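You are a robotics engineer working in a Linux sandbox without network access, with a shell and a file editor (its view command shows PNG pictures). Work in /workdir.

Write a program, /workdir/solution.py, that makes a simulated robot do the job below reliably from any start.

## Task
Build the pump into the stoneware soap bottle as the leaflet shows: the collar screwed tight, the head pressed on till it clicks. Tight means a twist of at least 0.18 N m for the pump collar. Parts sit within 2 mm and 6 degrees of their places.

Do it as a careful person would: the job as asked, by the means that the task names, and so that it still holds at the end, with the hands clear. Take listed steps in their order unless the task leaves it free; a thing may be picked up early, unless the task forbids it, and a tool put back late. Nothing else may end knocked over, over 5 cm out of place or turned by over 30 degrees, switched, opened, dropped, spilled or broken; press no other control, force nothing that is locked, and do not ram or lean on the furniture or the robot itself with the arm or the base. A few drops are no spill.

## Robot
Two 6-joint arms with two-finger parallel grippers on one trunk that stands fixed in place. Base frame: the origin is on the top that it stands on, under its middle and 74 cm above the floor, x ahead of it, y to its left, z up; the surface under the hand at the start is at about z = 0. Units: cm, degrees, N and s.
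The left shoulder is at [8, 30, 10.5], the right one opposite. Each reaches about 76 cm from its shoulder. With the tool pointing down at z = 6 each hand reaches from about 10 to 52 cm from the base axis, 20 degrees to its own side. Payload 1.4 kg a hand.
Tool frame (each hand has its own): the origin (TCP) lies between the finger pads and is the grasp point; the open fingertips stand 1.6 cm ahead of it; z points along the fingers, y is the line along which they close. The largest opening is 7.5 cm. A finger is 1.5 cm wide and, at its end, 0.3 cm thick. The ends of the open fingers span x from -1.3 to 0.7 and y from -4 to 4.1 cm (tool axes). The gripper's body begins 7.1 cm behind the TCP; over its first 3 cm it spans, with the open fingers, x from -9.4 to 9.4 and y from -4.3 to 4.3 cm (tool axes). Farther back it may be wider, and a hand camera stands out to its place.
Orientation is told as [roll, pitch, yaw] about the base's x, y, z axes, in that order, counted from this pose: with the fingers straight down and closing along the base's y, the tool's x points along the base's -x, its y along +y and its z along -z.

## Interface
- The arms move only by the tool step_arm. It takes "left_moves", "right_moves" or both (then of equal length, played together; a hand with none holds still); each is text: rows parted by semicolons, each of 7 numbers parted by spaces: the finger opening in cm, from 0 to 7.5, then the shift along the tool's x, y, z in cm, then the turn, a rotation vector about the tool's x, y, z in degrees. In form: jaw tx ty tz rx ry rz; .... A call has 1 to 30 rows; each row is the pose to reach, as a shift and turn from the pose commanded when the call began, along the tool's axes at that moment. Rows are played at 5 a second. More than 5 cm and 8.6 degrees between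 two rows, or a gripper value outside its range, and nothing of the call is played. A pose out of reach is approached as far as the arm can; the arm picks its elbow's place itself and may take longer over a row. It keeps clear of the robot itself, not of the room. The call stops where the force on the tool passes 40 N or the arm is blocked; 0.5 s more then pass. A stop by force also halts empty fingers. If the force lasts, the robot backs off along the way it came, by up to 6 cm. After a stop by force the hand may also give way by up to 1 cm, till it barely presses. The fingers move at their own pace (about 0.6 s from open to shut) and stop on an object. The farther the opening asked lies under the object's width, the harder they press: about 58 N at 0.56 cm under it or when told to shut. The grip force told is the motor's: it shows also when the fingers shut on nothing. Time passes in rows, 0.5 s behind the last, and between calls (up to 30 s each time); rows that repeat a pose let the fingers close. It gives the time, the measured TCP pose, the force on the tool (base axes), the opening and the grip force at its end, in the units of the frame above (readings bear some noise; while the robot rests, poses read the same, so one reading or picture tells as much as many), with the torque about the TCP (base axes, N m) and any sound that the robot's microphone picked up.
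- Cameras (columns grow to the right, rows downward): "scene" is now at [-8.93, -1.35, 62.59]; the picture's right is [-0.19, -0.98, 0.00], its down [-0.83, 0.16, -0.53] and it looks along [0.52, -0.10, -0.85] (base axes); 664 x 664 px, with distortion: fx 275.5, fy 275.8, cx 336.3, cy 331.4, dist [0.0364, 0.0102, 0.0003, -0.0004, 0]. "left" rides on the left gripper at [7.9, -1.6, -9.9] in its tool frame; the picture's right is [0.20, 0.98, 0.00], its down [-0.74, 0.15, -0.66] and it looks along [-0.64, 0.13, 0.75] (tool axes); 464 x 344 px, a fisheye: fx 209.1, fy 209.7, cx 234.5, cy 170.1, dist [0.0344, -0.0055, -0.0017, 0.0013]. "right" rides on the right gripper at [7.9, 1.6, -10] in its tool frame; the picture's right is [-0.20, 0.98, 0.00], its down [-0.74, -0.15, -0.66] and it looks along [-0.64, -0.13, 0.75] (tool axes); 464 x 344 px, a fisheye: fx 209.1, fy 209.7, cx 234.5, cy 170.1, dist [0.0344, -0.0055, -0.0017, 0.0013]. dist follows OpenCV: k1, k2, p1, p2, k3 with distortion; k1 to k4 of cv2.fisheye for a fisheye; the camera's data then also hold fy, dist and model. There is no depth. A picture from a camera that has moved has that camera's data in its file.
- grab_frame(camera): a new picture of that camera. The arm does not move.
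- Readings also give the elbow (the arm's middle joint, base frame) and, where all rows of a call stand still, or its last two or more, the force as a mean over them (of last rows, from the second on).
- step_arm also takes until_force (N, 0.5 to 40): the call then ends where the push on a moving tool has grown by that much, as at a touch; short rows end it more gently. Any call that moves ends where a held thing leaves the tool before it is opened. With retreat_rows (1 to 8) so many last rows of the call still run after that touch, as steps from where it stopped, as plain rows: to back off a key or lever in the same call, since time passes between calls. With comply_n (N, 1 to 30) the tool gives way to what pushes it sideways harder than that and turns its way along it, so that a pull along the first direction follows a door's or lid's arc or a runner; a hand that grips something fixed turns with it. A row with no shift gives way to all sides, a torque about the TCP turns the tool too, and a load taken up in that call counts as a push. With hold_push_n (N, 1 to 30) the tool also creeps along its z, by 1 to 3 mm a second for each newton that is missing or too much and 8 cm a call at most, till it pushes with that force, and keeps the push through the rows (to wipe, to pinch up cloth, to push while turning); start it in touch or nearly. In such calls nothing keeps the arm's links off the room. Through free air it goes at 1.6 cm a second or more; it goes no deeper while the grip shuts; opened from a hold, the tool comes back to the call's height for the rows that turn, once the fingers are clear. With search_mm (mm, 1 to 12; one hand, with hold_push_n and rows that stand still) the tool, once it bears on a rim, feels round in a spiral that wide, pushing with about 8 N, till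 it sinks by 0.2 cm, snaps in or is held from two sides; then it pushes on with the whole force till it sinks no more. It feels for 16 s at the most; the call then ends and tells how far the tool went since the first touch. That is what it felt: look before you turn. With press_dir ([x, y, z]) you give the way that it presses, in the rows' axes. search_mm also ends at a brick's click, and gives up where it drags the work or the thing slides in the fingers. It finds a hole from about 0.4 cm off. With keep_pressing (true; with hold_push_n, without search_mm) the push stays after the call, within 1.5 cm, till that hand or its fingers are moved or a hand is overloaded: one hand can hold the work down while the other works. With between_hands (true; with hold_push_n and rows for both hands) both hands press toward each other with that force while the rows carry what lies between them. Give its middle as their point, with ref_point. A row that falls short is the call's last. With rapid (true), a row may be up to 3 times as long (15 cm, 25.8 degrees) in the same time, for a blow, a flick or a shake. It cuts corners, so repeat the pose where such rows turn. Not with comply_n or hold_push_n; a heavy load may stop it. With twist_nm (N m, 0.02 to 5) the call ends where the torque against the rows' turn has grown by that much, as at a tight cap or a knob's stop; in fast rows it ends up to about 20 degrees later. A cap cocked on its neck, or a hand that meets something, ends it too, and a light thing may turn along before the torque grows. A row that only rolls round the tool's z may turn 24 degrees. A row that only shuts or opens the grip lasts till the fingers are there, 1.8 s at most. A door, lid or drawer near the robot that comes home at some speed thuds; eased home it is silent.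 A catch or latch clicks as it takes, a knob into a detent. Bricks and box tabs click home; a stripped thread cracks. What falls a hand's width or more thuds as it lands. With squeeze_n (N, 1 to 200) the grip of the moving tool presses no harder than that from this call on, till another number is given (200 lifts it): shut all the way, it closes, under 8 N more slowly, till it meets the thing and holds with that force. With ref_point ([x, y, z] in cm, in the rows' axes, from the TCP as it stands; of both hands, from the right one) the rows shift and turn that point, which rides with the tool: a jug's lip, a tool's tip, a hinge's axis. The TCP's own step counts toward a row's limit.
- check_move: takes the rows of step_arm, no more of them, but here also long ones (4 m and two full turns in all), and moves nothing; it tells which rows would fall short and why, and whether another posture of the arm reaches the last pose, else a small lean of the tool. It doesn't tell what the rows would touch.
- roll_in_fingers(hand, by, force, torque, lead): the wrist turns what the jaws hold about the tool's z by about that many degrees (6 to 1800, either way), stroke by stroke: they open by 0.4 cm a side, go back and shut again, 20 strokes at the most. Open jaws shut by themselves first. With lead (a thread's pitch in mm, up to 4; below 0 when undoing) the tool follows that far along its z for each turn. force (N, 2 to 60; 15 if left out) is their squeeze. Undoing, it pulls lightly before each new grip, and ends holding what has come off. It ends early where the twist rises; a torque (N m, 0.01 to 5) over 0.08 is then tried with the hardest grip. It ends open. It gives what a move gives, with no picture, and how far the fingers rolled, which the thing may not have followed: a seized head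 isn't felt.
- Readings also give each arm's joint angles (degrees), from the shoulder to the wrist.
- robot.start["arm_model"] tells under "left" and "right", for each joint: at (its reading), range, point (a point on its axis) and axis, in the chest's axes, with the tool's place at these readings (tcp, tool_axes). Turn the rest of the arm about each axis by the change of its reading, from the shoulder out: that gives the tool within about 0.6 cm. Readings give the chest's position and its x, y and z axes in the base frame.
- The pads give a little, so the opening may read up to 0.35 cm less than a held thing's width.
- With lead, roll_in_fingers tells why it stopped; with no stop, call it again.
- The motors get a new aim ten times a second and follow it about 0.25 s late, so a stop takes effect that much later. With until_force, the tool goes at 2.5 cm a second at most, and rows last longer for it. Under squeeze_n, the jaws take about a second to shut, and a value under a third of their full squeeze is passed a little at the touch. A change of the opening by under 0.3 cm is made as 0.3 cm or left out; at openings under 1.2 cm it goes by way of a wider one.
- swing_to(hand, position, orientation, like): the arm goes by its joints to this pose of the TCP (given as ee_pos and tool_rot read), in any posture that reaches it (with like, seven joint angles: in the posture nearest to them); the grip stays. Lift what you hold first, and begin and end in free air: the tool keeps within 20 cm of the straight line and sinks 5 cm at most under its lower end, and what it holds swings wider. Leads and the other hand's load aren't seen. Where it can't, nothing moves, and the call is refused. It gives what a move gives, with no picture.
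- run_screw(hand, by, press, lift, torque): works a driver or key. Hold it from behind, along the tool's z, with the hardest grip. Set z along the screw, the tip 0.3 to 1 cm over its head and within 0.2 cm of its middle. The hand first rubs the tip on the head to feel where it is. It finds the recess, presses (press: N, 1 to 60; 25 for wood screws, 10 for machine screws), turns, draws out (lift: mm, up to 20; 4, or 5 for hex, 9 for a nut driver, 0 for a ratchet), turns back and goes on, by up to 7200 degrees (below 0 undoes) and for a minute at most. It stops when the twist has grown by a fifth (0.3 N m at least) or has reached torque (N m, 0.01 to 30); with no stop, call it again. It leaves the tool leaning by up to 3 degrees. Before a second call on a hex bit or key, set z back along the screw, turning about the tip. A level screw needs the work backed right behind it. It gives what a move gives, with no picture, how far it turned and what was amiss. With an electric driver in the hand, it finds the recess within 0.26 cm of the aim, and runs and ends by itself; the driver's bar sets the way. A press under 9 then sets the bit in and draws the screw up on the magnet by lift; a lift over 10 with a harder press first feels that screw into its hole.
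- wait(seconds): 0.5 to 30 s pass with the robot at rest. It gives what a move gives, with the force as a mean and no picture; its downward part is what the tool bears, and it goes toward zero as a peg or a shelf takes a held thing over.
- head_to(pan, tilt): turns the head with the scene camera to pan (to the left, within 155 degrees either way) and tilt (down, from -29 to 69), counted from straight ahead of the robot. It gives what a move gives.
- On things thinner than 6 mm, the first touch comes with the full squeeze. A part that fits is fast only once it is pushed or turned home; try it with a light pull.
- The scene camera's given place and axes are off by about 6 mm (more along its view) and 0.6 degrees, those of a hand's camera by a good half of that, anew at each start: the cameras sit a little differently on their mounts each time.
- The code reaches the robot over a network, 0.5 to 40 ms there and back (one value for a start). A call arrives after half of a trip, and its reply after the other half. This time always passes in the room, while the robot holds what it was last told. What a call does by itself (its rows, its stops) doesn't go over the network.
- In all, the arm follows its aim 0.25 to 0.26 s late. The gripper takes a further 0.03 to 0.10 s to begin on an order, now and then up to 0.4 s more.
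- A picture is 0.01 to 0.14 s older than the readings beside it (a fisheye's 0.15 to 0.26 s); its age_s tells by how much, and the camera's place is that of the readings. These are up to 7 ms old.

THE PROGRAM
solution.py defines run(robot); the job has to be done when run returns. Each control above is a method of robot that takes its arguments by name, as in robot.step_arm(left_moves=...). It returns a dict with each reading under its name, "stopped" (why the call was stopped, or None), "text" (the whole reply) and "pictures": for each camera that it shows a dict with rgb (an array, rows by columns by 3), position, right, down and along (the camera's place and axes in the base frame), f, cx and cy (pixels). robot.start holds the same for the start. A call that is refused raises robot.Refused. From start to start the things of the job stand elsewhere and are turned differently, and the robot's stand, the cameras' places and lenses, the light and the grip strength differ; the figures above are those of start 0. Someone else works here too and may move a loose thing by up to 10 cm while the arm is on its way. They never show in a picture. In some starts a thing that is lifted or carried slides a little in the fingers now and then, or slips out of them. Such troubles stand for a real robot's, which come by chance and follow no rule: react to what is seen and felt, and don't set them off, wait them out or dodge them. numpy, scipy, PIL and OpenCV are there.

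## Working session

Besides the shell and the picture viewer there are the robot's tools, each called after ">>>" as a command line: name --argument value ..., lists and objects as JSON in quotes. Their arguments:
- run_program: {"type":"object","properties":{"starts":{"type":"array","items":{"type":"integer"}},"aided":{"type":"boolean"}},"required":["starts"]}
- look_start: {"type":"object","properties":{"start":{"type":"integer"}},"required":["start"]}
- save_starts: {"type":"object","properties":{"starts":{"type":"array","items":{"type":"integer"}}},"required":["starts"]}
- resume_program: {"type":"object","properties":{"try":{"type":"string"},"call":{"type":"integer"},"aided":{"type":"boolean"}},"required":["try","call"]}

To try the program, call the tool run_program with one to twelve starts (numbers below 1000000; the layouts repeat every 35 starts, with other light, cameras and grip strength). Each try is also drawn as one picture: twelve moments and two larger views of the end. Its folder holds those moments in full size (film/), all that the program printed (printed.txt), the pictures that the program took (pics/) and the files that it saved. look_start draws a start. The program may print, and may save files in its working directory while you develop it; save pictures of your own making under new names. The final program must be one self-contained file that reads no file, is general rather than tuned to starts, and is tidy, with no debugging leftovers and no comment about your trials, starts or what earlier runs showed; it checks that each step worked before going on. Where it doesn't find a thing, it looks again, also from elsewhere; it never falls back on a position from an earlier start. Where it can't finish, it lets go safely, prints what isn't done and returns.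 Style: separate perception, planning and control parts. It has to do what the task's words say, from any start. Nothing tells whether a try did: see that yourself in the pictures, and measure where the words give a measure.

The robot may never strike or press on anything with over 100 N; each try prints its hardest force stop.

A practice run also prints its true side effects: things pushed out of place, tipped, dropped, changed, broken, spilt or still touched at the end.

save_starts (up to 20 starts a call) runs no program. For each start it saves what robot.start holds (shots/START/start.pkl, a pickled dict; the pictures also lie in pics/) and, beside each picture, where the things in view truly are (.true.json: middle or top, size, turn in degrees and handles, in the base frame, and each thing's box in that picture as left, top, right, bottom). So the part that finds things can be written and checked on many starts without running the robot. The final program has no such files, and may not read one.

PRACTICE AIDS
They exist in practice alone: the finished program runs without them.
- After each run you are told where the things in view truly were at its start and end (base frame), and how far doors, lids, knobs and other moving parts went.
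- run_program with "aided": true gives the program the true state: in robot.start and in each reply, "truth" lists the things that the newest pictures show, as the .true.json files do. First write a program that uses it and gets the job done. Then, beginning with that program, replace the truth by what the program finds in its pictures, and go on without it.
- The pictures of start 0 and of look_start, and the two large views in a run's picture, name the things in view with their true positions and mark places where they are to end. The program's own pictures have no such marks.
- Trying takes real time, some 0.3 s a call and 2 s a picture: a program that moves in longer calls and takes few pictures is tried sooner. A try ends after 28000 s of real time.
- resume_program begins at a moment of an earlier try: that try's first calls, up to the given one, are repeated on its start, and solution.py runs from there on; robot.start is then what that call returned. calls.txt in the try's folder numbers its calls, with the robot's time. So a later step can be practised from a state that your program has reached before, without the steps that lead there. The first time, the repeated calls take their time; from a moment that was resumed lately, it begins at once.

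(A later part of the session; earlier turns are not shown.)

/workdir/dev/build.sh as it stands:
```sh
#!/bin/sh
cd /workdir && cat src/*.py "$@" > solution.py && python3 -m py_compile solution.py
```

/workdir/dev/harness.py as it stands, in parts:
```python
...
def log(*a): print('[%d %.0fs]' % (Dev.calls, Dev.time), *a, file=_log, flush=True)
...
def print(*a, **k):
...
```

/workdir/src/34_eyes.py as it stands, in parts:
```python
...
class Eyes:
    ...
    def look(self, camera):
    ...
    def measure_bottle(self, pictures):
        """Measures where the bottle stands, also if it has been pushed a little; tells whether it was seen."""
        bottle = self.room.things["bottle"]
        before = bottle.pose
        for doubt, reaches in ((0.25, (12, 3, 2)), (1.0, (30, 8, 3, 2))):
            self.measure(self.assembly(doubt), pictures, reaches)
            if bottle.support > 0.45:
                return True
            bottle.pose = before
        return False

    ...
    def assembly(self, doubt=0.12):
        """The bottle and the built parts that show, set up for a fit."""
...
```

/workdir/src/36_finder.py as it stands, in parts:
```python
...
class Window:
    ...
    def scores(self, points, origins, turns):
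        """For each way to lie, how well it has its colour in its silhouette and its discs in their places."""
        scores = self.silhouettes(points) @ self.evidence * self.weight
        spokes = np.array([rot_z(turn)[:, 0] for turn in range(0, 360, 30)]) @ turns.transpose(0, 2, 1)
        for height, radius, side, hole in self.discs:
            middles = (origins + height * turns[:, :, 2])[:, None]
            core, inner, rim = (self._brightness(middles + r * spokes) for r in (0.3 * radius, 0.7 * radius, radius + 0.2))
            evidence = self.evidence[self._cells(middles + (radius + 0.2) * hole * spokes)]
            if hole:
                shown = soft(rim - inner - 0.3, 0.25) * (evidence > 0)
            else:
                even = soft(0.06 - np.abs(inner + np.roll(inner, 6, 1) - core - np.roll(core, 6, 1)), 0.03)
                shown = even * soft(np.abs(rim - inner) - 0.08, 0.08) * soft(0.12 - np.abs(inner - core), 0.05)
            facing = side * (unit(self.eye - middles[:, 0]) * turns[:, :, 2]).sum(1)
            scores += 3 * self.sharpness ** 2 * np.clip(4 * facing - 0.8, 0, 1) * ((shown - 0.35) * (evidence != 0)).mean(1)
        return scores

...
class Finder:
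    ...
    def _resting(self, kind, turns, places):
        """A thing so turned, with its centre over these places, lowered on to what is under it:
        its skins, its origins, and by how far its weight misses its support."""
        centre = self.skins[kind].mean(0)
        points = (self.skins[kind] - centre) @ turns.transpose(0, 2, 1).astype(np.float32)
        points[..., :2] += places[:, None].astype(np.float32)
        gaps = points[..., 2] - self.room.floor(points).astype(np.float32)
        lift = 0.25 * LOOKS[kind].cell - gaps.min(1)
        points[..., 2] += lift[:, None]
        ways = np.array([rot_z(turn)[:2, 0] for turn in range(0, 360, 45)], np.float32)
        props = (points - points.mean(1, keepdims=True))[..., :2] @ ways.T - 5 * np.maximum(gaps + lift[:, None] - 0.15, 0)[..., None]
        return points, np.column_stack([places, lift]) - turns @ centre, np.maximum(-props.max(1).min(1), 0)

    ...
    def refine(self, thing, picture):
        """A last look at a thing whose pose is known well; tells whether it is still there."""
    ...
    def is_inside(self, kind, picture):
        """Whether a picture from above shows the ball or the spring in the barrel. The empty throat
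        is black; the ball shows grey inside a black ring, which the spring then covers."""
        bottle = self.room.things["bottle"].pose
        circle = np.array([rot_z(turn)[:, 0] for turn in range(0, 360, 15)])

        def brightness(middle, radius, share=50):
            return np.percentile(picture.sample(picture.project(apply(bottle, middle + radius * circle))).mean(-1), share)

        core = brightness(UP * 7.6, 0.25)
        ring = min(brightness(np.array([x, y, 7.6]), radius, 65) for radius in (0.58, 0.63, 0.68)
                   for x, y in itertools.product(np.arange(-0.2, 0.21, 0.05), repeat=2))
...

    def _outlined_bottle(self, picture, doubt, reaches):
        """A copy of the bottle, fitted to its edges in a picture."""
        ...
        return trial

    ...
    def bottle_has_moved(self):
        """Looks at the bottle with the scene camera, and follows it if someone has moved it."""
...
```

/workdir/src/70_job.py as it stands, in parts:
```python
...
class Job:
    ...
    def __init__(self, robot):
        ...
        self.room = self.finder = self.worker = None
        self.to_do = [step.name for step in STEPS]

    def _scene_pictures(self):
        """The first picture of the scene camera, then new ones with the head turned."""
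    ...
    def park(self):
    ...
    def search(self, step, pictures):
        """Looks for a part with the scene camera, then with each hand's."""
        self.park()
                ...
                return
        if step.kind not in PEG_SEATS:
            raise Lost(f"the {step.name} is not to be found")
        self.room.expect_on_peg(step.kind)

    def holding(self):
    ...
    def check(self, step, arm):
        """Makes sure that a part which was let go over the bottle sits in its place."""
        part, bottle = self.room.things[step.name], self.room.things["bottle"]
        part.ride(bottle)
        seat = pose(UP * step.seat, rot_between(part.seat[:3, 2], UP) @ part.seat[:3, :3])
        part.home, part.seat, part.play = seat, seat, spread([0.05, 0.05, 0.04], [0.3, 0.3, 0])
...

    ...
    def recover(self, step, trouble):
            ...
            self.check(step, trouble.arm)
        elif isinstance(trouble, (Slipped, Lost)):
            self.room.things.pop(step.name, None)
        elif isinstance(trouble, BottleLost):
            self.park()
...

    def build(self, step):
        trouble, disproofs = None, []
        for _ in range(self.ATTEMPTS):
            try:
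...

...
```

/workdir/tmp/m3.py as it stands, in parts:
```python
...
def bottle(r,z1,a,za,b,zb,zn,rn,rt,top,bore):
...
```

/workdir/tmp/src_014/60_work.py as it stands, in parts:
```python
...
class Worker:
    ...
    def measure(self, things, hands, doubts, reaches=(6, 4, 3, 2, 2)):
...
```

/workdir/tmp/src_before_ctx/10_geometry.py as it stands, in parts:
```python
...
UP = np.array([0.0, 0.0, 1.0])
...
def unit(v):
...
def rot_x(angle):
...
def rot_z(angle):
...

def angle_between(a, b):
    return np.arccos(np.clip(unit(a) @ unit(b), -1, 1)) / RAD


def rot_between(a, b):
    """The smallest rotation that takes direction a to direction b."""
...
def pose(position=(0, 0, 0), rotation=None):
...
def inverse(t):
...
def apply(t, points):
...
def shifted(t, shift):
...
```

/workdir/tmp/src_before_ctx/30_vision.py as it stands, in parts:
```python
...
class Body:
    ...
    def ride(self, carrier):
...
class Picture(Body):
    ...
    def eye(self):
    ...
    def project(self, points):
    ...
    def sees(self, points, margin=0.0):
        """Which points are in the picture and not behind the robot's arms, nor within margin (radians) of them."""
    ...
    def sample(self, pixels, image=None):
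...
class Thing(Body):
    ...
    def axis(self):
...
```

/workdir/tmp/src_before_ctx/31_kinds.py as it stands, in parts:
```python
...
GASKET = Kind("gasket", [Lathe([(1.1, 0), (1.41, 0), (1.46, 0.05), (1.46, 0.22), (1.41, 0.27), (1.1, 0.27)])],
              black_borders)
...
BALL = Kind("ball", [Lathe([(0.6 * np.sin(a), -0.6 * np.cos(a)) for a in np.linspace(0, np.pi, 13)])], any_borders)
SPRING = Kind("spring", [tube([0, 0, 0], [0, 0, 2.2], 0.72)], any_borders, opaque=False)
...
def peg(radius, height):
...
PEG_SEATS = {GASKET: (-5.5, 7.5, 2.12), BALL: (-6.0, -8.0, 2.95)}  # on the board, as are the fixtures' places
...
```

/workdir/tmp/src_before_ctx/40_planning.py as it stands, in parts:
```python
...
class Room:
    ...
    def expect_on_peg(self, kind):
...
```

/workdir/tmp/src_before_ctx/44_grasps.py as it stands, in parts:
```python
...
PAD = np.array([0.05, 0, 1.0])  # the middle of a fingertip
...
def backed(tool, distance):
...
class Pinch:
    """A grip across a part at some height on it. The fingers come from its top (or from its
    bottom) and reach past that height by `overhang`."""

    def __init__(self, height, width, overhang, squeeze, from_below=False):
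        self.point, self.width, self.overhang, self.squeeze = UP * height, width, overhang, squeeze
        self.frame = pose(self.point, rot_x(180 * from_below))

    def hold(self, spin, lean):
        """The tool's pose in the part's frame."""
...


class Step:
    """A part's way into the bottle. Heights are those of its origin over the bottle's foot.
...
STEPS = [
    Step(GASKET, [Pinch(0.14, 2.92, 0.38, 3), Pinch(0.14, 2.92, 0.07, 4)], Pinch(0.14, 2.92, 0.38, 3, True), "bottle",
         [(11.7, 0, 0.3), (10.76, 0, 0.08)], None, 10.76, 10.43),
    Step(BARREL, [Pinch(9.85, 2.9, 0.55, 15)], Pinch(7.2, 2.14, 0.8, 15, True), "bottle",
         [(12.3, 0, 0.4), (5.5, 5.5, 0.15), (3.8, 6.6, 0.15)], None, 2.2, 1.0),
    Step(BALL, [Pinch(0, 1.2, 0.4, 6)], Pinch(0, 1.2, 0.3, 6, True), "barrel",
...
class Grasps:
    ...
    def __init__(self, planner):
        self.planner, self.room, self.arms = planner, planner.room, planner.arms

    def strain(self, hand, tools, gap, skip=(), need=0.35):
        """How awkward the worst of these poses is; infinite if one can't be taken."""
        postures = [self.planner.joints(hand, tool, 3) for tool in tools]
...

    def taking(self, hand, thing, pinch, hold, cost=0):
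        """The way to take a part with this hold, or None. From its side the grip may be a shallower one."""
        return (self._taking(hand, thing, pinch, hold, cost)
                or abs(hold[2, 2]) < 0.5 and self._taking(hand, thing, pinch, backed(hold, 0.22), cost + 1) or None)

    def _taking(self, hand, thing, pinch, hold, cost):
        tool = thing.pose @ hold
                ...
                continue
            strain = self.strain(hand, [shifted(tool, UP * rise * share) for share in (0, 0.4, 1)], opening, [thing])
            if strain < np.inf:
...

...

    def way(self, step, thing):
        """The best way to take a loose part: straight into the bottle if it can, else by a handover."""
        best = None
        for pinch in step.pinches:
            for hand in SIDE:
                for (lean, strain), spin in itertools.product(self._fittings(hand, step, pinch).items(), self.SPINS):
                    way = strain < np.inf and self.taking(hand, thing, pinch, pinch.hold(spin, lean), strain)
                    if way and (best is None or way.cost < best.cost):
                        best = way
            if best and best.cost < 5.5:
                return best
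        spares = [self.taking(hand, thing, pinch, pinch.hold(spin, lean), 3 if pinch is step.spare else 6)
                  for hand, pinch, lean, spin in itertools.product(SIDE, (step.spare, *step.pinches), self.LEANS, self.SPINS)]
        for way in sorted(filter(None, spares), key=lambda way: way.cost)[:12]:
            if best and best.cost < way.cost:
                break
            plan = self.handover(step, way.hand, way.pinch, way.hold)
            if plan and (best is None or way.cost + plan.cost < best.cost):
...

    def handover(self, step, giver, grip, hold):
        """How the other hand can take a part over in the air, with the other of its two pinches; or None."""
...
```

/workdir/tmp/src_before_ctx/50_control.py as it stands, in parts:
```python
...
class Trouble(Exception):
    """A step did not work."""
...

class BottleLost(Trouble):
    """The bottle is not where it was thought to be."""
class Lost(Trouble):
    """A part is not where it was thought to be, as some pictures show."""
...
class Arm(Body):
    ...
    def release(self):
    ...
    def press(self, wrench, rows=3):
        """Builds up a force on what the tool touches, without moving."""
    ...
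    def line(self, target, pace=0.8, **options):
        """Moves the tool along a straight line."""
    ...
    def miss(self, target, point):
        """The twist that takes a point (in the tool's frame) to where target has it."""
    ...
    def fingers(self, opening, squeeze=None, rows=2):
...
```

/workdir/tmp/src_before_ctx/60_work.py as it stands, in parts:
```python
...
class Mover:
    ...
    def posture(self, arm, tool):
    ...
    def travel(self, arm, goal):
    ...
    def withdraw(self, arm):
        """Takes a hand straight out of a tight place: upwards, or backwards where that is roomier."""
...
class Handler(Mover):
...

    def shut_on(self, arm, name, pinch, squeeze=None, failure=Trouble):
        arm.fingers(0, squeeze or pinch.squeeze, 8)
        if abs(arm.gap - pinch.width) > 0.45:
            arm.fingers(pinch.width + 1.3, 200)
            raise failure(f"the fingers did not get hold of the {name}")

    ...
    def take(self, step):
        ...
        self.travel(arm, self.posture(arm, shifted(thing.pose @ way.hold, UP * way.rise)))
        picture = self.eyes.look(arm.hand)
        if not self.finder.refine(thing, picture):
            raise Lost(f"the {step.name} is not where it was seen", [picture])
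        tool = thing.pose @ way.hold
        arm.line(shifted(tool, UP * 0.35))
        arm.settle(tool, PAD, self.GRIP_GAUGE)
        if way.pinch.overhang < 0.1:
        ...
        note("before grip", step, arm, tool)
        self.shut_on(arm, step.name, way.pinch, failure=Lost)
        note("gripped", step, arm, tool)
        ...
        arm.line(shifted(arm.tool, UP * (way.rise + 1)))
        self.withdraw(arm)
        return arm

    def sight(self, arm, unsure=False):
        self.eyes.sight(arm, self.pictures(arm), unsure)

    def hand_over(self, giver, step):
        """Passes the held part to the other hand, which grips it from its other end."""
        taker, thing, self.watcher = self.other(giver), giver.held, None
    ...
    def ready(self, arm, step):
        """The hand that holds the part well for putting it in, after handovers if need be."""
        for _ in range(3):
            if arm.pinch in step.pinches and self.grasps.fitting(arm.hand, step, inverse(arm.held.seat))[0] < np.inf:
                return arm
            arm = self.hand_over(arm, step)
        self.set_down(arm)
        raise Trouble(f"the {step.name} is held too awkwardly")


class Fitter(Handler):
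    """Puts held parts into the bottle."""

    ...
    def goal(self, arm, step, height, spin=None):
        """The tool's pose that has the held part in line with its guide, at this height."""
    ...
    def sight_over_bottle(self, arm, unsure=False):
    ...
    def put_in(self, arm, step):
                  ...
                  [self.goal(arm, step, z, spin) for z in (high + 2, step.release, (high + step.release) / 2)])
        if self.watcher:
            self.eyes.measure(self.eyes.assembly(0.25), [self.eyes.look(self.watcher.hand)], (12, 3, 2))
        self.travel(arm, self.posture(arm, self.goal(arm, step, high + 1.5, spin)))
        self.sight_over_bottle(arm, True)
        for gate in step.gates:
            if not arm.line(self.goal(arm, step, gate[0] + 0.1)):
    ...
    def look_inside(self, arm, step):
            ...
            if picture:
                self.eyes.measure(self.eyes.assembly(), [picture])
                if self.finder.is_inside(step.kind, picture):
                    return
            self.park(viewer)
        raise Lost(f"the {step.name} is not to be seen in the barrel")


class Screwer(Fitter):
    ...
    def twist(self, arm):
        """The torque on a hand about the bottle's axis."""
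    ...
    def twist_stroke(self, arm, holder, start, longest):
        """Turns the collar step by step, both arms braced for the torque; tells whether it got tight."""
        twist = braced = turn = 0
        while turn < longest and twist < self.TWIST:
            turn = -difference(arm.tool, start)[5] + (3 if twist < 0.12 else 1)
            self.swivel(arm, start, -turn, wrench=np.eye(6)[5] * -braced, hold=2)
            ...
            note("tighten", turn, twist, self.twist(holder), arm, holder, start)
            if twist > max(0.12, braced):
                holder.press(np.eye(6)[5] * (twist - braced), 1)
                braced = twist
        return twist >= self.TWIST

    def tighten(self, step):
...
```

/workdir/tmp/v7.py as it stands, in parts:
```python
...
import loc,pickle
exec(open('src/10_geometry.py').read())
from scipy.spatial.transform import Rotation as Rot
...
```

View /workdir/tmp/o.png

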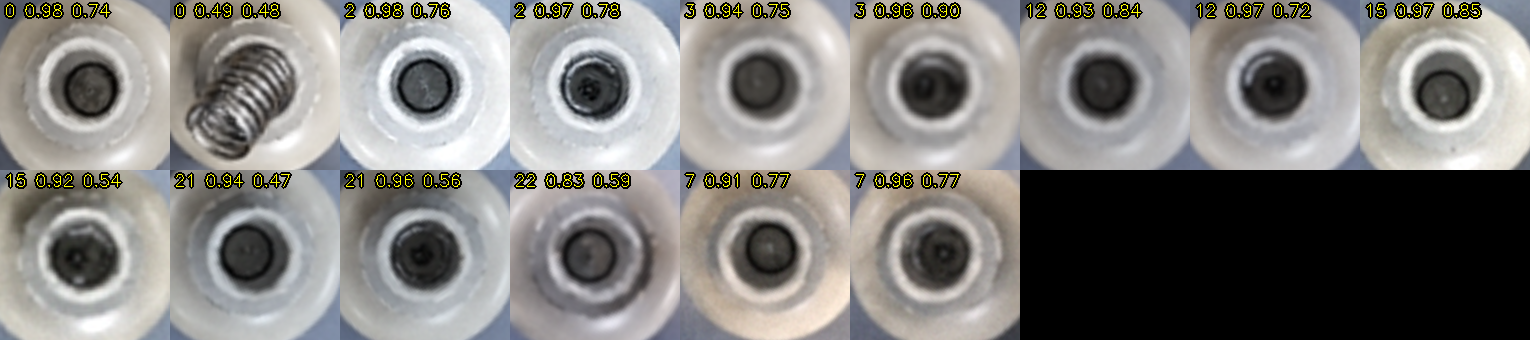

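```bash
cd /workdir && python3 - <<'E'
def sub(path, old, new, count=1):
    s=open(path).read(); assert s.count(old)>=1, (path, old); open(path,'w').write(s.replace(old,new,count))
F='src/36_finder.py'
sub(F,'''        circle = np.array([rot_z(turn)[:, 0] for turn in range(0, 360, 15)])

        def brightness(middle, radius, share=50):
            return np.percentile(picture.sample(picture.project(apply(bottle, middle + radius * circle))).mean(-1), share)
''','''
        def brightness(middle, radius, share=50):
            return np.percentile(picture.sample(picture.project(apply(bottle, middle + radius * CIRCLE))).mean(-1), share)
''')
sub(F,'''    def _outlined_bottle(''','''    def lodged_spring(self, picture):
        """The pose of a spring that leans out of the barrel and so darkens its rim, seen from above; or None."""
        mouth = apply(self.room.things["barrel"].pose, UP * 10.79)
        rim = picture.sample(picture.project(mouth + 0.95 * CIRCLE)).mean(-1)
        dark = (rim < 0.7 * np.median(rim)) & picture.sees(mouth + 0.95 * CIRCLE, 0.03)
        lean = unit(dark @ CIRCLE)
        return pose(mouth - 0.12 * UP - 0.36 * lean, rot_between(UP, UP + 0.87 * lean)) if dark.sum() > 2 else None

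    def _outlined_bottle(''')
sub(F,'''        spokes = np.array([rot_z(turn)[:, 0] for turn in range(0, 360, 30)]) @ turns''','''        spokes = CIRCLE[::2] @ turns''')
sub(F,'''        ways = np.array([rot_z(turn)[:2, 0] for turn in range(0, 360, 45)], np.float32)
''','''        ways = CIRCLE[::3, :2].astype(np.float32)
''')
sub('src/10_geometry.py','''def angle_between(a, b):''','''CIRCLE = np.array([rot_z(turn)[:, 0] for turn in range(0, 360, 15)])


def angle_between(a, b):''')

G='src/44_grasps.py'
sub(G,'''    bottom) and reach past that height by `overhang`."""

    def __init__(self, height, width, overhang, squeeze, from_below=False):
        self.point, self.width, self.overhang, self.squeeze = UP * height, width, overhang, squeeze
        self.frame = pose(self.point, rot_x(180 * from_below))
''','''    bottom) and reach past that height by `overhang`. On rubber they shut no further than `jaw`."""

    def __init__(self, height, width, overhang, squeeze, from_below=False, jaw=0.0):
        self.point, self.width, self.overhang, self.squeeze, self.jaw = UP * height, width, overhang, squeeze, jaw
        self.frame = pose(self.point, rot_x(180 * from_below))
''')
sub(G,'''    Step(GASKET, [Pinch(0.14, 2.92, 0.38, 3), Pinch(0.14, 2.92, 0.07, 4)], Pinch(0.14, 2.92, 0.38, 3, True), "bottle",
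         [(11.7, 0, 0.3)''','''    Step(GASKET, [Pinch(0.14, 2.92, overhang, 3, jaw=2.62) for overhang in (0.38, 0.07)],
         Pinch(0.14, 2.92, 0.38, 3, True, 2.62), "bottle", [(11.7, 0, 0.3)''')
sub(G,'''        self.planner, self.room, self.arms = planner, planner.room, planner.arms

''','''        self.planner, self.room, self.arms = planner, planner.room, planner.arms
        self.least_room = 0.35

''')
sub(G,'''for share in (0, 0.4, 1)], opening, [thing])''','''for share in (0, 0.4, 1)], opening, [thing],
                                 self.least_room)''')
sub(G,'''    def way(self, step, thing):
        """The best way to take a loose part: straight into the bottle if it can, else by a handover."""
        best = None
''','''    def way(self, step, thing):
        """The best way to take a loose part, with less room to spare if it has to be; or None.
        Either end of a lying spring may count as its top."""
        lies = [thing.pose]
        if thing.kind is SPRING and abs(thing.axis[2]) < 0.5:
            lies.append(thing.pose @ pose(2 * SPRING.middle, rot_x(180)))
        for self.least_room in (0.35, 0.08):
            options = [(self._way(step, thing), thing.pose) for thing.pose in lies]
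            way, thing.pose = min(options, key=lambda option: option[0].cost if option[0] else np.inf)
            if way:
                return way
        return None

    def _way(self, step, thing):
        """Straight into the bottle if it can be, else by a handover."""
        best = None
''')

W='src/60_work.py'
sub(W,'''        arm.fingers(0, squeeze or pinch.squeeze, 8)
''','''        arm.fingers(pinch.jaw, squeeze or pinch.squeeze, 8)
''')
sub(W,'''        picture = self.eyes.look(arm.hand)
        if not self.finder.refine(thing, picture):
            raise Lost(f"the {step.name} is not where it was seen", [picture])
        tool = thing.pose @ way.hold
        arm.line(shifted(tool, UP * 0.35))
''','''        for _ in range(3):
            picture = self.eyes.look(arm.hand)
            if not self.finder.refine(thing, picture):
                raise Lost(f"the {step.name} is not where it was seen", [picture])
            tool = thing.pose @ way.hold
            if np.linalg.norm(arm.miss(shifted(tool, UP * way.rise), PAD)[:2]) < 0.45:
                break
            arm.line(shifted(tool, UP * way.rise))
        arm.line(shifted(tool, UP * 0.35))
''')
sub(W,'''        self.withdraw(arm)
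        return arm

    def sight(''','''        self.withdraw(arm)
        if arm.gap < way.pinch.jaw + 0.12:
            self.eyes.sight(arm, [self.eyes.look(arm.hand)], True)
            if thing.support < 0.3:
                raise Lost(f"the {arm.release().kind.name} has not come up with the fingers")
        return arm

    def sight(''')
sub(W,'''        if self.watcher:
            self.eyes.measure(self.eyes.assembly(0.25), [self.eyes.look(self.watcher.hand)], (12, 3, 2))
        self.travel(arm, self.posture(arm, self.goal(arm, step, high + 1.5, spin)))
        self.sight_over_bottle(arm, True)
''','''        if self.watcher and not self.eyes.measure_bottle([self.eyes.look(self.watcher.hand)]):
            raise BottleLost("the bottle is not where it was")
        self.travel(arm, self.posture(arm, self.goal(arm, step, high + 1.5, spin)))
        self.sight_over_bottle(arm, True)
        if step.kind is not BALL and angle_between(arm.held.axis, UP) > 15:
            raise Trouble(f"the {step.name} has tipped in the fingers")
''')
sub(W,'''                self.eyes.measure(self.eyes.assembly(), [picture])
                if self.finder.is_inside''','''                self.eyes.measure(self.eyes.assembly(), [picture])
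                lodged = self.finder.lodged_spring(picture) if step.kind is SPRING else None
                if lodged is not None:
                    self.things[step.name].pose = lodged
                    raise Trouble("the spring has lodged in the barrel's mouth")
                if self.finder.is_inside''')
sub(W,'''        twist = braced = turn = 0
        while turn < longest and twist < self.TWIST:
''','''        braced = turn = firm = twist = 0
        while turn < longest:
''')
sub(W,'''            if twist > max(0.12, braced):
                holder.press(np.eye(6)[5] * (twist - braced), 1)
                braced = twist
        return twist >= self.TWIST
''','''            firm += min(twist, -self.twist(holder)) > 0.7 * self.TWIST
            if twist >= self.TWIST or firm > 7:
                return True
            if twist > max(0.12, braced):
                holder.press(np.eye(6)[5] * (twist - braced), 1)
                braced = twist
        return False
''')

J='src/70_job.py'
sub(J,'''        self.to_do = [step.name for step in STEPS]
''','''        self.to_do = [step.name for step in STEPS]
        self.let_go = None  # the part in hand, and its arm, once it has been let go over the bottle
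''')
sub(J,'''        """Looks for a part with the scene camera, then with each hand's."""''','''        """Looks for a part with the scene camera, then with each hand's, and last in the bottle or on its peg."""''')
sub(J,'''        if step.kind not in PEG_SEATS:
            raise Lost(f"the {step.name} is not to be found")
        self.room.expect_on_peg(step.kind)
''','''        if self.let_go:
            self.room.things[step.name], arm = self.let_go
            self.check(step, arm)
        elif step.kind in PEG_SEATS:
            self.room.expect_on_peg(step.kind)
        else:
            raise Lost(f"the {step.name} is not to be found")
''')
sub(J,'''        part.ride(bottle)
''','''        self.let_go = part, arm
        part.ride(bottle)
''')
sub(J,'''        elif isinstance(trouble, (Slipped, Lost)):
            self.room.things.pop(step.name, None)
''','''        elif isinstance(trouble, (Slipped, Lost)) and part:
            del self.room.things[step.name]
            if isinstance(trouble, Lost):
                self.finder.letdowns.append(apply(part.pose, part.kind.middle))
''')
sub(J,'''        trouble, disproofs = None, []
''','''        trouble, disproofs, self.let_go, self.finder.letdowns = None, [], None, []
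''')
E
sed -n '/def recover/,/def clear_away/p' src/70_job.py; sed -n '/    def find(self/,/def _skin/p' src/36_finder.py
```

```text
    def recover(self, step, trouble):
        """Gets the hands clear after a trouble, and forgets what has turned out wrong."""
        self.free_hands()
        part = self.room.things.get(step.name)
        if isinstance(trouble, Slipped) and np.linalg.norm((part.position - self.worker.mouth(step))[:2]) < 1.2:
            self.check(step, trouble.arm)
        elif isinstance(trouble, (Slipped, Lost)) and part:
            del self.room.things[step.name]
            if isinstance(trouble, Lost):
                self.finder.letdowns.append(apply(part.pose, part.kind.middle))
        elif isinstance(trouble, BottleLost):
            self.park()
            self.finder.bottle_has_moved()

    def build(self, step):
        trouble, disproofs, self.let_go, self.finder.letdowns = None, [], None, []
        for _ in range(self.ATTEMPTS):
            try:
                if trouble:
                    self.recover(step, trouble)
                if step.name not in self.room.things:
                    self.search(step, disproofs)
                if step.name not in self.room.built:
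                    arm = self.worker.ready(self.holding() or self.worker.take(step), step)
                    self.worker.put_in(arm, step)
                    self.check(step, arm)
                if step.kind is COLLAR:
                    self.worker.screw(step)
                self.to_do.remove(step.name)
                return
            except Trouble as error:
                print(error)
                trouble = error
                disproofs = disproofs[-2:] + error.pictures if isinstance(error, Lost) else []
        raise Trouble(f"the {step.name} could not be fitted")

    def clear_away(self):
    def find(self, kind, pictures):
        """Looks for a thing all over these pictures; tells whether it was found."""
        best = Match(0, 0, None)
        rival = {COLLAR: HEAD, HEAD: COLLAR}.get(kind)
        for place, views in self._places(kind, pictures):
            match = self.matches(kind, place, views)[0] if views else best
            match = match._replace(fit=match.fit * self._credit(place))
            if match.fit > max(0.33, best.fit):
                if rival is None or rival.name in self.room.things or self.matches(rival, place, views)[0].score < match.score:
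                    best = match
            if best.fit > 0.6:
                break
        note("found", kind.name, best)
        if best.pose is not None:
            self.room.things.setdefault(kind.name, Thing(kind, best.pose)).pose = best.pose
        return best.pose is not None

    def _skin(self, thing):
```

```bash
cd /workdir && python3 - <<'E'
def sub(path, old, new, count=1):
    s=open(path).read(); assert s.count(old)>=1, (path, old); open(path,'w').write(s.replace(old,new,count))
G='src/44_grasps.py'
sub(G,'''        self.least_room = 0.35
''','')
sub(G,'''for share in (0, 0.4, 1)], opening, [thing],
                                 self.least_room)''','''for share in (0, 0.4, 1)], opening, [thing], need)''')
sub(G,'''    def taking(self, hand, thing, pinch, hold, cost=0):''','''    def taking(self, hand, thing, pinch, hold, cost, need):''')
sub(G,'''        return (self._taking(hand, thing, pinch, hold, cost)
                or abs(hold[2, 2]) < 0.5 and self._taking(hand, thing, pinch, backed(hold, 0.22), cost + 1) or None)

    def _taking(self, hand, thing, pinch, hold, cost):''','''        way = self._taking(hand, thing, pinch, hold, cost, need)
        if way is None and abs(hold[2, 2]) < 0.5:
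            way = self._taking(hand, thing, pinch, backed(hold, 0.22), cost + 1, need)
        return way

    def _taking(self, hand, thing, pinch, hold, cost, need):''')
sub(G,'''        for self.least_room in (0.35, 0.08):
            options = [(self._way(step, thing), thing.pose) for thing.pose in lies]
            way, thing.pose = min(options, key=lambda option: option[0].cost if option[0] else np.inf)
            if way:
                return way
        return None

    def _way(self, step, thing):''','''        for need in (0.35, 0.08):
            options = []
            for lie in lies:
                thing.pose = lie
                options.append((self._way(step, thing, need), lie))
            way, thing.pose = min(options, key=lambda option: option[0].cost if option[0] else np.inf)
            if way:
                return way
        return None

    def _way(self, step, thing, need):''')
sub(G,'pinch.hold(spin, lean), strain)','pinch.hold(spin, lean), strain, need)')
sub(G,'3 if pinch is step.spare else 6)','3 if pinch is step.spare else 6, need)')
sub('src/34_eyes.py','''        for doubt, reaches in ((0.25, (12, 3, 2)), (1.0, (30, 8, 3, 2))):
            self.measure(self.assembly(doubt), pictures, reaches)
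            if bottle.support > 0.45:''','''        for doubt, reaches, enough in ((0.25, (12, 3, 2), 0.55), (1.0, (30, 8, 3, 2), 0.35)):
            self.measure(self.assembly(doubt), pictures, reaches)
            if bottle.support > enough:''')
sub('src/50_control.py','''class BottleLost(Trouble):''','''class Missed(Trouble):
    """The fingers have not got hold of a thing."""


class BottleLost(Trouble):''')
W='src/60_work.py'
sub(W,'pinch, squeeze=None, failure=Trouble):','pinch, squeeze=None):')
sub(W,'raise failure(f"the fingers','raise Missed(f"the fingers')
sub(W,'self.shut_on(arm, step.name, way.pinch, failure=Lost)','self.shut_on(arm, step.name, way.pinch)')
sub(W,'''            if thing.support < 0.3:
                raise Lost(f"the {arm.release().kind.name} has not come up with the fingers")''','''            if thing.support < 0.3:
                arm.release().pose = tool @ inverse(way.hold)
                raise Missed(f"the {step.name} has not come up with the fingers")''')
J='src/70_job.py'
sub(J,'''        part = self.room.things.get(step.name)
        if isinstance(trouble, Slipped) and np.linalg.norm((part.position - self.worker.mouth(step))[:2]) < 1.2:
            self.check(step, trouble.arm)
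        elif isinstance(trouble, (Slipped, Lost)) and part:
            del self.room.things[step.name]
            if isinstance(trouble, Lost):
                self.finder.letdowns.append(apply(part.pose, part.kind.middle))
        elif isinstance(trouble, BottleLost):
            self.park()
            self.finder.bottle_has_moved()
''','''        part, letdowns = self.room.things.get(step.name), self.finder.letdowns
        if isinstance(trouble, BottleLost):
            self.park()
            self.finder.bottle_has_moved()
        elif part is None or self.holding() or step.name in self.room.built:
            return
        elif isinstance(trouble, Slipped):
            if np.linalg.norm((part.position - self.worker.mouth(step))[:2]) < 1.2:
                self.check(step, trouble.arm)
            else:
                del self.room.things[step.name]
        elif isinstance(trouble, (Lost, Missed)):
            letdowns.append(apply(part.pose, part.kind.middle))
            if isinstance(trouble, Lost) or len(letdowns) > 1:
                del self.room.things[step.name]
''')
sub(J,'''        if self.let_go:
''','''        self.finder.letdowns.clear()
        if self.let_go:
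''')
sub(J,'''# the part in hand, and its arm, once it has been let go over the bottle''','''# the step's part and its arm, once it has been let go over the bottle''')
E
grep -n "taking(" tmp/*.py dev/*.py | head; cat tmp/h1.py; cat tmp/m1.py
```

```text
tmp/g2.py:20:            w=G.taking(hand,th,pinch,hold)
tmp/g3.py:18:            ws.append((round(pl.clearance(hand,q,pinch.width+.8,[th],others=(),loaded=False),2),round((np.minimum(sp[:,2],room.board.distance(sp[:,:3]))-sp[:,3]).min(),2),hand,lean,spin,G.taking(hand,th,pinch,hold) is not None))
tmp/m1.py:38:                    C['room' if c<.35 else 'ok' if G.taking(hand,th,pinch,hold) else 'other']+=1
import sys; sys.path.insert(0,'/workdir/dev')
from core import *
import core
name=sys.argv[1];k=KINDS[name];ims=[]
def note(what,*a):
    if what=='rival' and os.environ.get('V'): print('      score %.2f fit %.2f t%.0f -> t%.0f support %.2f'%(a[1].score,a[1].fit,angle_between(a[1].pose[:3,2],UP),angle_between(a[2].axis,UP),a[2].support))
core.note=note
for spec in sys.argv[2:]:
    r,ks=spec.split(':');ks=[int(x) for x in ks.split(',')]
    A=shots(r,lambda i,s:i in ks or s['camera']=='scene' and i<4);sc=A[0];P=[[p for p in A if p.index==i][0] for i in ks]
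    L=FakeLink(A[0]);E=Eyes(L);room=E.room=Room(A[0].board);F=Finder(E);F.find_leaflet(sc)
    room.things['bottle']=Thing(BOTTLE,pose(true_centre(P[0],'bottle')-[0,0,5.2]))
    c=true_centre(P[0],name);t=Thing(k,pose(c-k.middle+[.2,-.2,0]));t.pose=shifted(t.pose,-UP*F._hover(k,t.pose));room.things[name]=t
    for n in range(1,len(P)+1):
        t0=time.time();sure=F.confirm(t,P[:n])
        print(spec,n,'sure',sure,'t%.0f true %d'%(angle_between(t.axis,UP),P[0].truth[NAMES[name]]['tilt']),'support %.2f'%t.support,'err',apply(t.pose,k.middle)-c,'%.1fs'%(time.time()-t0))
    for p in P[:2]:
        im,to=rect(p,c,3.3,260);X,N=t.outline(p)
        if len(X):dots(im,to(X),1,(0,0,255),12)
        ims.append(label(im,spec[4:]))
ims+=[ims[0]*0]*(-len(ims)%6)
cv2.imwrite('tmp/o.png',np.vstack([np.hstack(ims[i:i+6]) for i in range(0,len(ims),6)]))
# random resting poses: is there a way to take the part?
import sys; sys.path.insert(0,'/workdir/dev')
from core import *
import core
core.note=lambda *a:0
N=int(sys.argv[1]);names=sys.argv[2:]
R=['021_start0','021_start21','021_start3','021_start33','020_start8','021_start12']
S=[shots(r,lambda i,s:i==30)[0] for r in R]
LIES={'gasket':[(0,0)],'ball':[(0,0)],'barrel':[(86,0)],'spring':[(90,0),(90,0),(0,0)],'piston':[(94,0),(94,0),(0,0),(180,0)],'collar':[(90,0),(0,0),(180,0)],'head':[(90,90),(70,90),(70,270),(0,0),(180,0)]}
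for name in names:
    st=[s for s in STEPS if s.name==name][0];k=st.kind;out=[]
    for i in (range(N) if not os.environ.get('I') else map(int,os.environ['I'].split(','))):
        rng=np.random.default_rng(i);p=S[i%len(S)];L=FakeLink(p);room=Room(p.board);room.leaflet=p.board.pose@pose([19,0,0],rot_y(20))
        for h,a in L.arms.items(): a.truing=p.s['arms'][h]['base']@inverse(a.calibration.base);a.update()
        order=[s.name for s in STEPS];b=Thing(BOTTLE,p.s['things']['bottle']);room.things['bottle']=b
        for n,t in p.s['things'].items():
            if n in order and order.index(n)>order.index(name): room.things[n]=Thing(KINDS[n],t)
        for s in STEPS[:order.index(name)]: room.things[s.name]=Thing(s.kind,shifted(b.pose,UP*s.seat))
        while 1:
            tilt,spin=LIES[name][i//len(S)%len(LIES[name])] if 0 else LIES[name][i%len(LIES[name])]
            T=pose(apply(p.board.pose,rng.uniform(-1,1,3)*[18,26,0]),rot_z(rng.uniform(0,360))@rot_y(tilt)@rot_z(spin))
            sh=apply(T,k.shell);fl=room.floor(sh)
            if fl.min()!=fl.max(): continue
            T=shifted(T,UP*(fl[0]-sh[:,2].min()));sh=apply(T,k.shell)
            if min(o.distance(sh).min() for o in room.obstacles())>0.05 and room.clearance(np.c_[sh+UP*.2,0*sh[:,0]],room.obstacles())>0.1: break
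        th=room.things[name]=Thing(k,T);G=Grasps(Planner(room,L.arms));t=time.time();w=G.way(st,th)
        if w is None and os.environ.get('I'):
            from collections import Counter
            for pn,pinch in (('main',st.pinches[-1]),('spare',st.spare)):
                C=Counter();best=(-9,)
                for hand,lean,spin in itertools.product(SIDE,G.LEANS,G.SPINS):
                    hold=pinch.hold(spin,lean);tool=T@hold
                    if tool[2,2]>-.4: continue
                    if not G.fits(hand,k,pinch,hold): C['fits']+=1;continue
                    q=G.planner.joints(hand,tool,3)
                    if q is None or G.planner.joints(hand,shifted(tool,UP*2.2),3) is None: C['reach']+=1;continue
                    c=G.planner.clearance(hand,q,pinch.width+.8,[th],others=(),loaded=False);best=max(best,(round(c,2),hand,lean,spin))
                    C['room' if c<.35 else 'ok' if G.taking(hand,th,pinch,hold) else 'other']+=1
                print('  ',name,i,pn,dict(C),best)
        near=min(o.distance(sh).min() for o in room.obstacles([th]));edge=(np.abs(apply(inverse(p.board.pose),sh)[:,:2])-BOARD_HALF).max(1).min()
        out.append('%d:t%d'%(i,tilt)+(' NONE(%.0f,%.0f near %.1f edge %.1f)'%(*T[:2,3],near,edge) if w is None else ' %.0f%s'%(w.cost,'' if w.pinch in st.pinches else 'H' if w.pinch is st.spare else 'X'))+(' %.0fs'%(time.time()-t) if time.time()-t>8 else ''))
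    print(name,sum('NONE' in o for o in out),'/',N,' | '.join(out),flush=True)
```

```bash
cd /workdir && python3 - <<'E'
def sub(path, old, new, count=1):
    s=open(path).read(); assert s.count(old)>=1, (path, old); open(path,'w').write(s.replace(old,new,count))
sub('src/60_work.py','''                arm.release().pose = tool @ inverse(way.hold)
''','''                arm.release().pose = tool @ inverse(way.hold)
                arm.fingers(way.opening, 200)
''')
E
specs=$(python3 - <<'E'
import re,glob
for r in ['021_start0','021_start2','021_start3','021_start15','021_start12','021_start7','021_start21']:
    L=open('/workdir/runs/%s/log.txt'%r).read().split('WAY collar')[0]
    m=re.findall(r'pics \[([\d, ]+)\] \| collar',L)
    if m: print(r+':'+m[-1].replace(' ',''))
E
); echo $specs; python3 tmp/h1.py collar $specs; cp tmp/o.png tmp/o1.png; python3 tmp/h1.py gasket 021_start0:39,42; python3 -c "
import cv2,numpy as np
a=cv2.imread('tmp/o1.png');b=cv2.imread('tmp/o.png');cv2.imwrite('tmp/o.png',np.vstack([a,b]))"
```

```text
021_start0:201,203 021_start2:132,134 021_start3:128,130 021_start15:128,130 021_start12:139 021_start7:138 021_start21:144
021_start0:201,203 1 sure False t18 true 22 support 0.64 err [-0.01 -0.13  0.03] 1.2s
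021_start0:201,203 2 sure True t21 true 22 support 0.61 err [-0.   -0.09  0.04] 1.2s
021_start2:132,134 1 sure False t90 true 90 support 0.63 err [ 0.11  0.02 -0.02] 1.1s
021_start2:132,134 2 sure True t90 true 90 support 0.68 err [ 0.07  0.03 -0.01] 1.1s
021_start3:128,130 1 sure False t20 true 21 support 0.47 err [-0.13 -0.13  0.02] 1.3s
021_start3:128,130 2 sure True t21 true 21 support 0.53 err [-0.09  0.02 -0.07] 1.7s
021_start15:128,130 1 sure False t122 true 21 support 0.27 err [-0.2  -0.4   0.17] 1.6s
021_start15:128,130 2 sure True t19 true 21 support 0.48 err [-0.09 -0.15 -0.03] 1.5s
021_start12:139 1 sure True t0 true 0 support 0.60 err [-0.16  0.01 -0.03] 1.2s
021_start7:138 1 sure True t0 true 0 support 0.56 err [ 0.06  0.05 -0.04] 0.9s
021_start21:144 1 sure False t0 true 0 support 0.44 err [ 0.02 -0.02 -0.05] 0.9s
021_start0:39,42 1 sure False t29 true 29 support 0.79 err [-0.02  0.24  0.05] 0.6s
021_start0:39,42 2 sure True t29 true 29 support 0.79 err [-0.03  0.19 -0.  ] 0.4s
```

View /workdir/tmp/o.png

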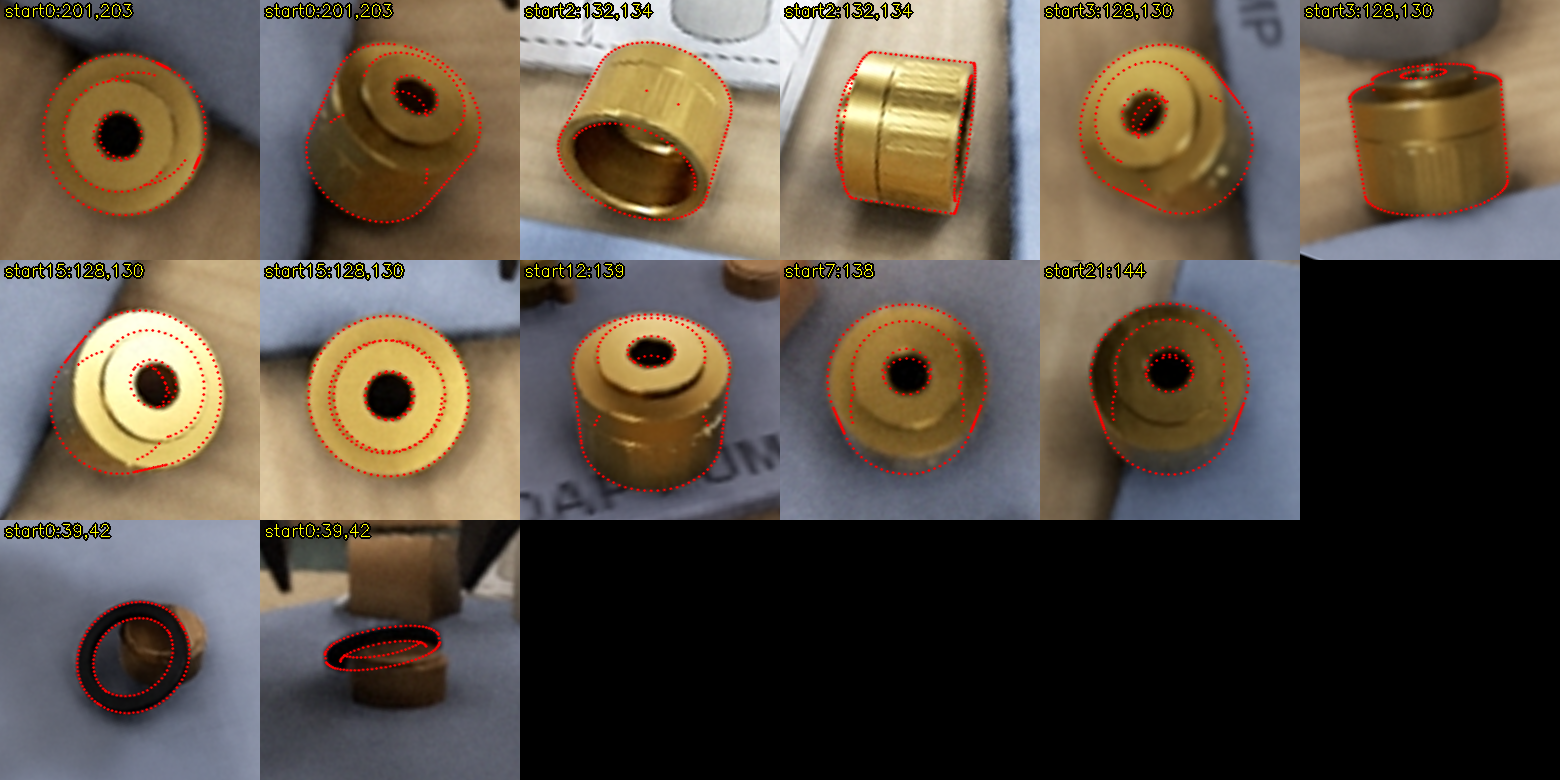

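```bash
cd /workdir && sed -i 's/G.taking(hand,th,pinch,hold)/G.taking(hand,th,pinch,hold,0,.35)/' tmp/m1.py && (timeout 500 python3 tmp/m1.py 24 spring & timeout 500 python3 tmp/m1.py 20 head; wait) | cut -c1-900; sh dev/build.sh dev/harness.py
```

```text
head 0 / 20 0:t90 7H | 1:t70 5 | 2:t70 5 | 3:t0 0 | 4:t180 4H | 5:t90 6H | 6:t70 4 | 7:t70 4 | 8:t0 0 | 9:t180 4H | 10:t90 4H | 11:t70 6 | 12:t70 4 | 13:t0 0 | 14:t180 3H | 15:t90 4H | 16:t70 9H | 17:t70 8H | 18:t0 0 | 19:t180 3H
spring 0 / 24 0:t90 2 15s | 1:t90 1 | 2:t0 0 | 3:t90 2 16s | 4:t90 2 | 5:t0 0 | 6:t90 1 | 7:t90 1 | 8:t0 0 | 9:t90 1 16s | 10:t90 2 | 11:t0 0 | 12:t90 1 | 13:t90 1 | 14:t0 0 | 15:t90 2 | 16:t90 3 | 17:t0 0 | 18:t90 1 | 19:t90 1 | 20:t0 0 | 21:t90 5 | 22:t90 1 | 23:t0 0
```

>>> run_program --starts '[22,33]' --aided true

```text
start 22: the program ran to its end; ended at 914 s after 559 calls; force stops 0; side effects: none; picture: runs/023_start22/film.png
truly, at the start (base frame, cm): stoneware bottle middle [30.7, 8.3, 6.4], turned 115.0 degrees; neck gasket middle [21.2, 12.0, 2.3], turned -87.0 degrees; pump barrel middle [39.8, -2.9, 2.2], turned -121.0 degrees; pump spring middle [42.6, -7.2, 1.1], turned -127.0 degrees; pump piston middle [22.4, 1.7, 3.0], turned -100.0 degrees; pump collar middle [41.6, -12.7, 2.7], turned 7.0 degrees; pump head middle [33.3, -19.7, 1.1], turned -82.0 degrees; blue work board middle [27.1, 4.8, 2.4], turned -87.0 degrees; soap pump leaflet middle [58.7, 4.0, 13.3], turned -88.0 degrees; salts carton middle [49.5, 65.5, 1.0], turned -175.0 degrees; nail brush middle [61.0, 65.5, 1.1], turned 170.0 degrees
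truly, at the end (base frame, cm): stoneware bottle middle [29.1, 3.2, 6.4], turned 117.0 degrees; pump piston middle [29.1, 3.1, 13.4], turned 115.0 degrees; pump collar middle [29.1, 3.2, 11.9], turned 87.0 degrees; pump head middle [29.1, 1.6, 15.3], turned -1.0 degrees; blue work board middle [27.1, 4.8, 2.4], turned -87.0 degrees; soap pump leaflet middle [58.7, 4.0, 13.3], turned -88.0 degrees
the bottle has been moved
The pump is built.

start 33: the program ran to its end; ended at 1647 s after 1002 calls; force stops 0; side effects: none; picture: runs/023_start33/film.png
truly, at the start (base frame, cm): stoneware bottle middle [35.4, 2.7, 6.4], turned -164.0 degrees; neck gasket middle [21.7, 9.5, 2.3], turned -92.0 degrees; pump barrel middle [25.5, 19.2, 2.3], turned 154.0 degrees; valve ball middle [20.8, -6.0, 2.9], turned -92.0 degrees; pump spring middle [15.6, 8.7, 2.3], turned 43.0 degrees; pump piston middle [31.8, 10.4, 3.0], turned -96.0 degrees; pump collar middle [37.8, -18.3, 2.7], turned -38.0 degrees; pump head middle [18.8, -22.9, 0.8], turned -14.0 degrees; blue work board middle [27.0, 1.9, 2.4], turned -92.0 degrees; soap pump leaflet middle [58.1, 1.4, 13.3], turned -91.0 degrees; salts carton middle [49.5, 60.5, 1.0], turned -175.0 degrees; nail brush middle [61.0, 60.5, 1.1], turned 170.0 degrees; lavender soap middle [49.0, 68.5, 1.1], turned 175.0 degrees
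truly, at the end (base frame, cm): stoneware bottle middle [35.7, 3.0, 6.4], turned -177.0 degrees; pump piston middle [35.8, 3.0, 13.5], turned -123.0 degrees; pump collar middle [35.7, 3.0, 11.9], turned 27.0 degrees; pump head middle [37.5, 3.8, 15.5], turned 124.0 degrees; blue work board middle [27.0, 1.9, 2.4], turned -92.0 degrees; salts carton middle [49.5, 60.5, 1.0], turned -175.0 degrees; soap pump leaflet middle [58.1, 1.4, 13.3], turned -91.0 degrees
the barrel slipped out of the fingers
the head is not to be seen in its place
the head is not to be seen in its place
the head is not to be seen in its place
the head is not where it was seen
the head is not to be seen in its place
the head is not to be seen in its place
the head is not to be seen in its place
the head is not where it was seen
the head is not to be seen in its place
the head is not to be seen in its place
the head is not to be seen in its place
the head is not to be seen in its place
the head could not be fitted
Not done: head
```

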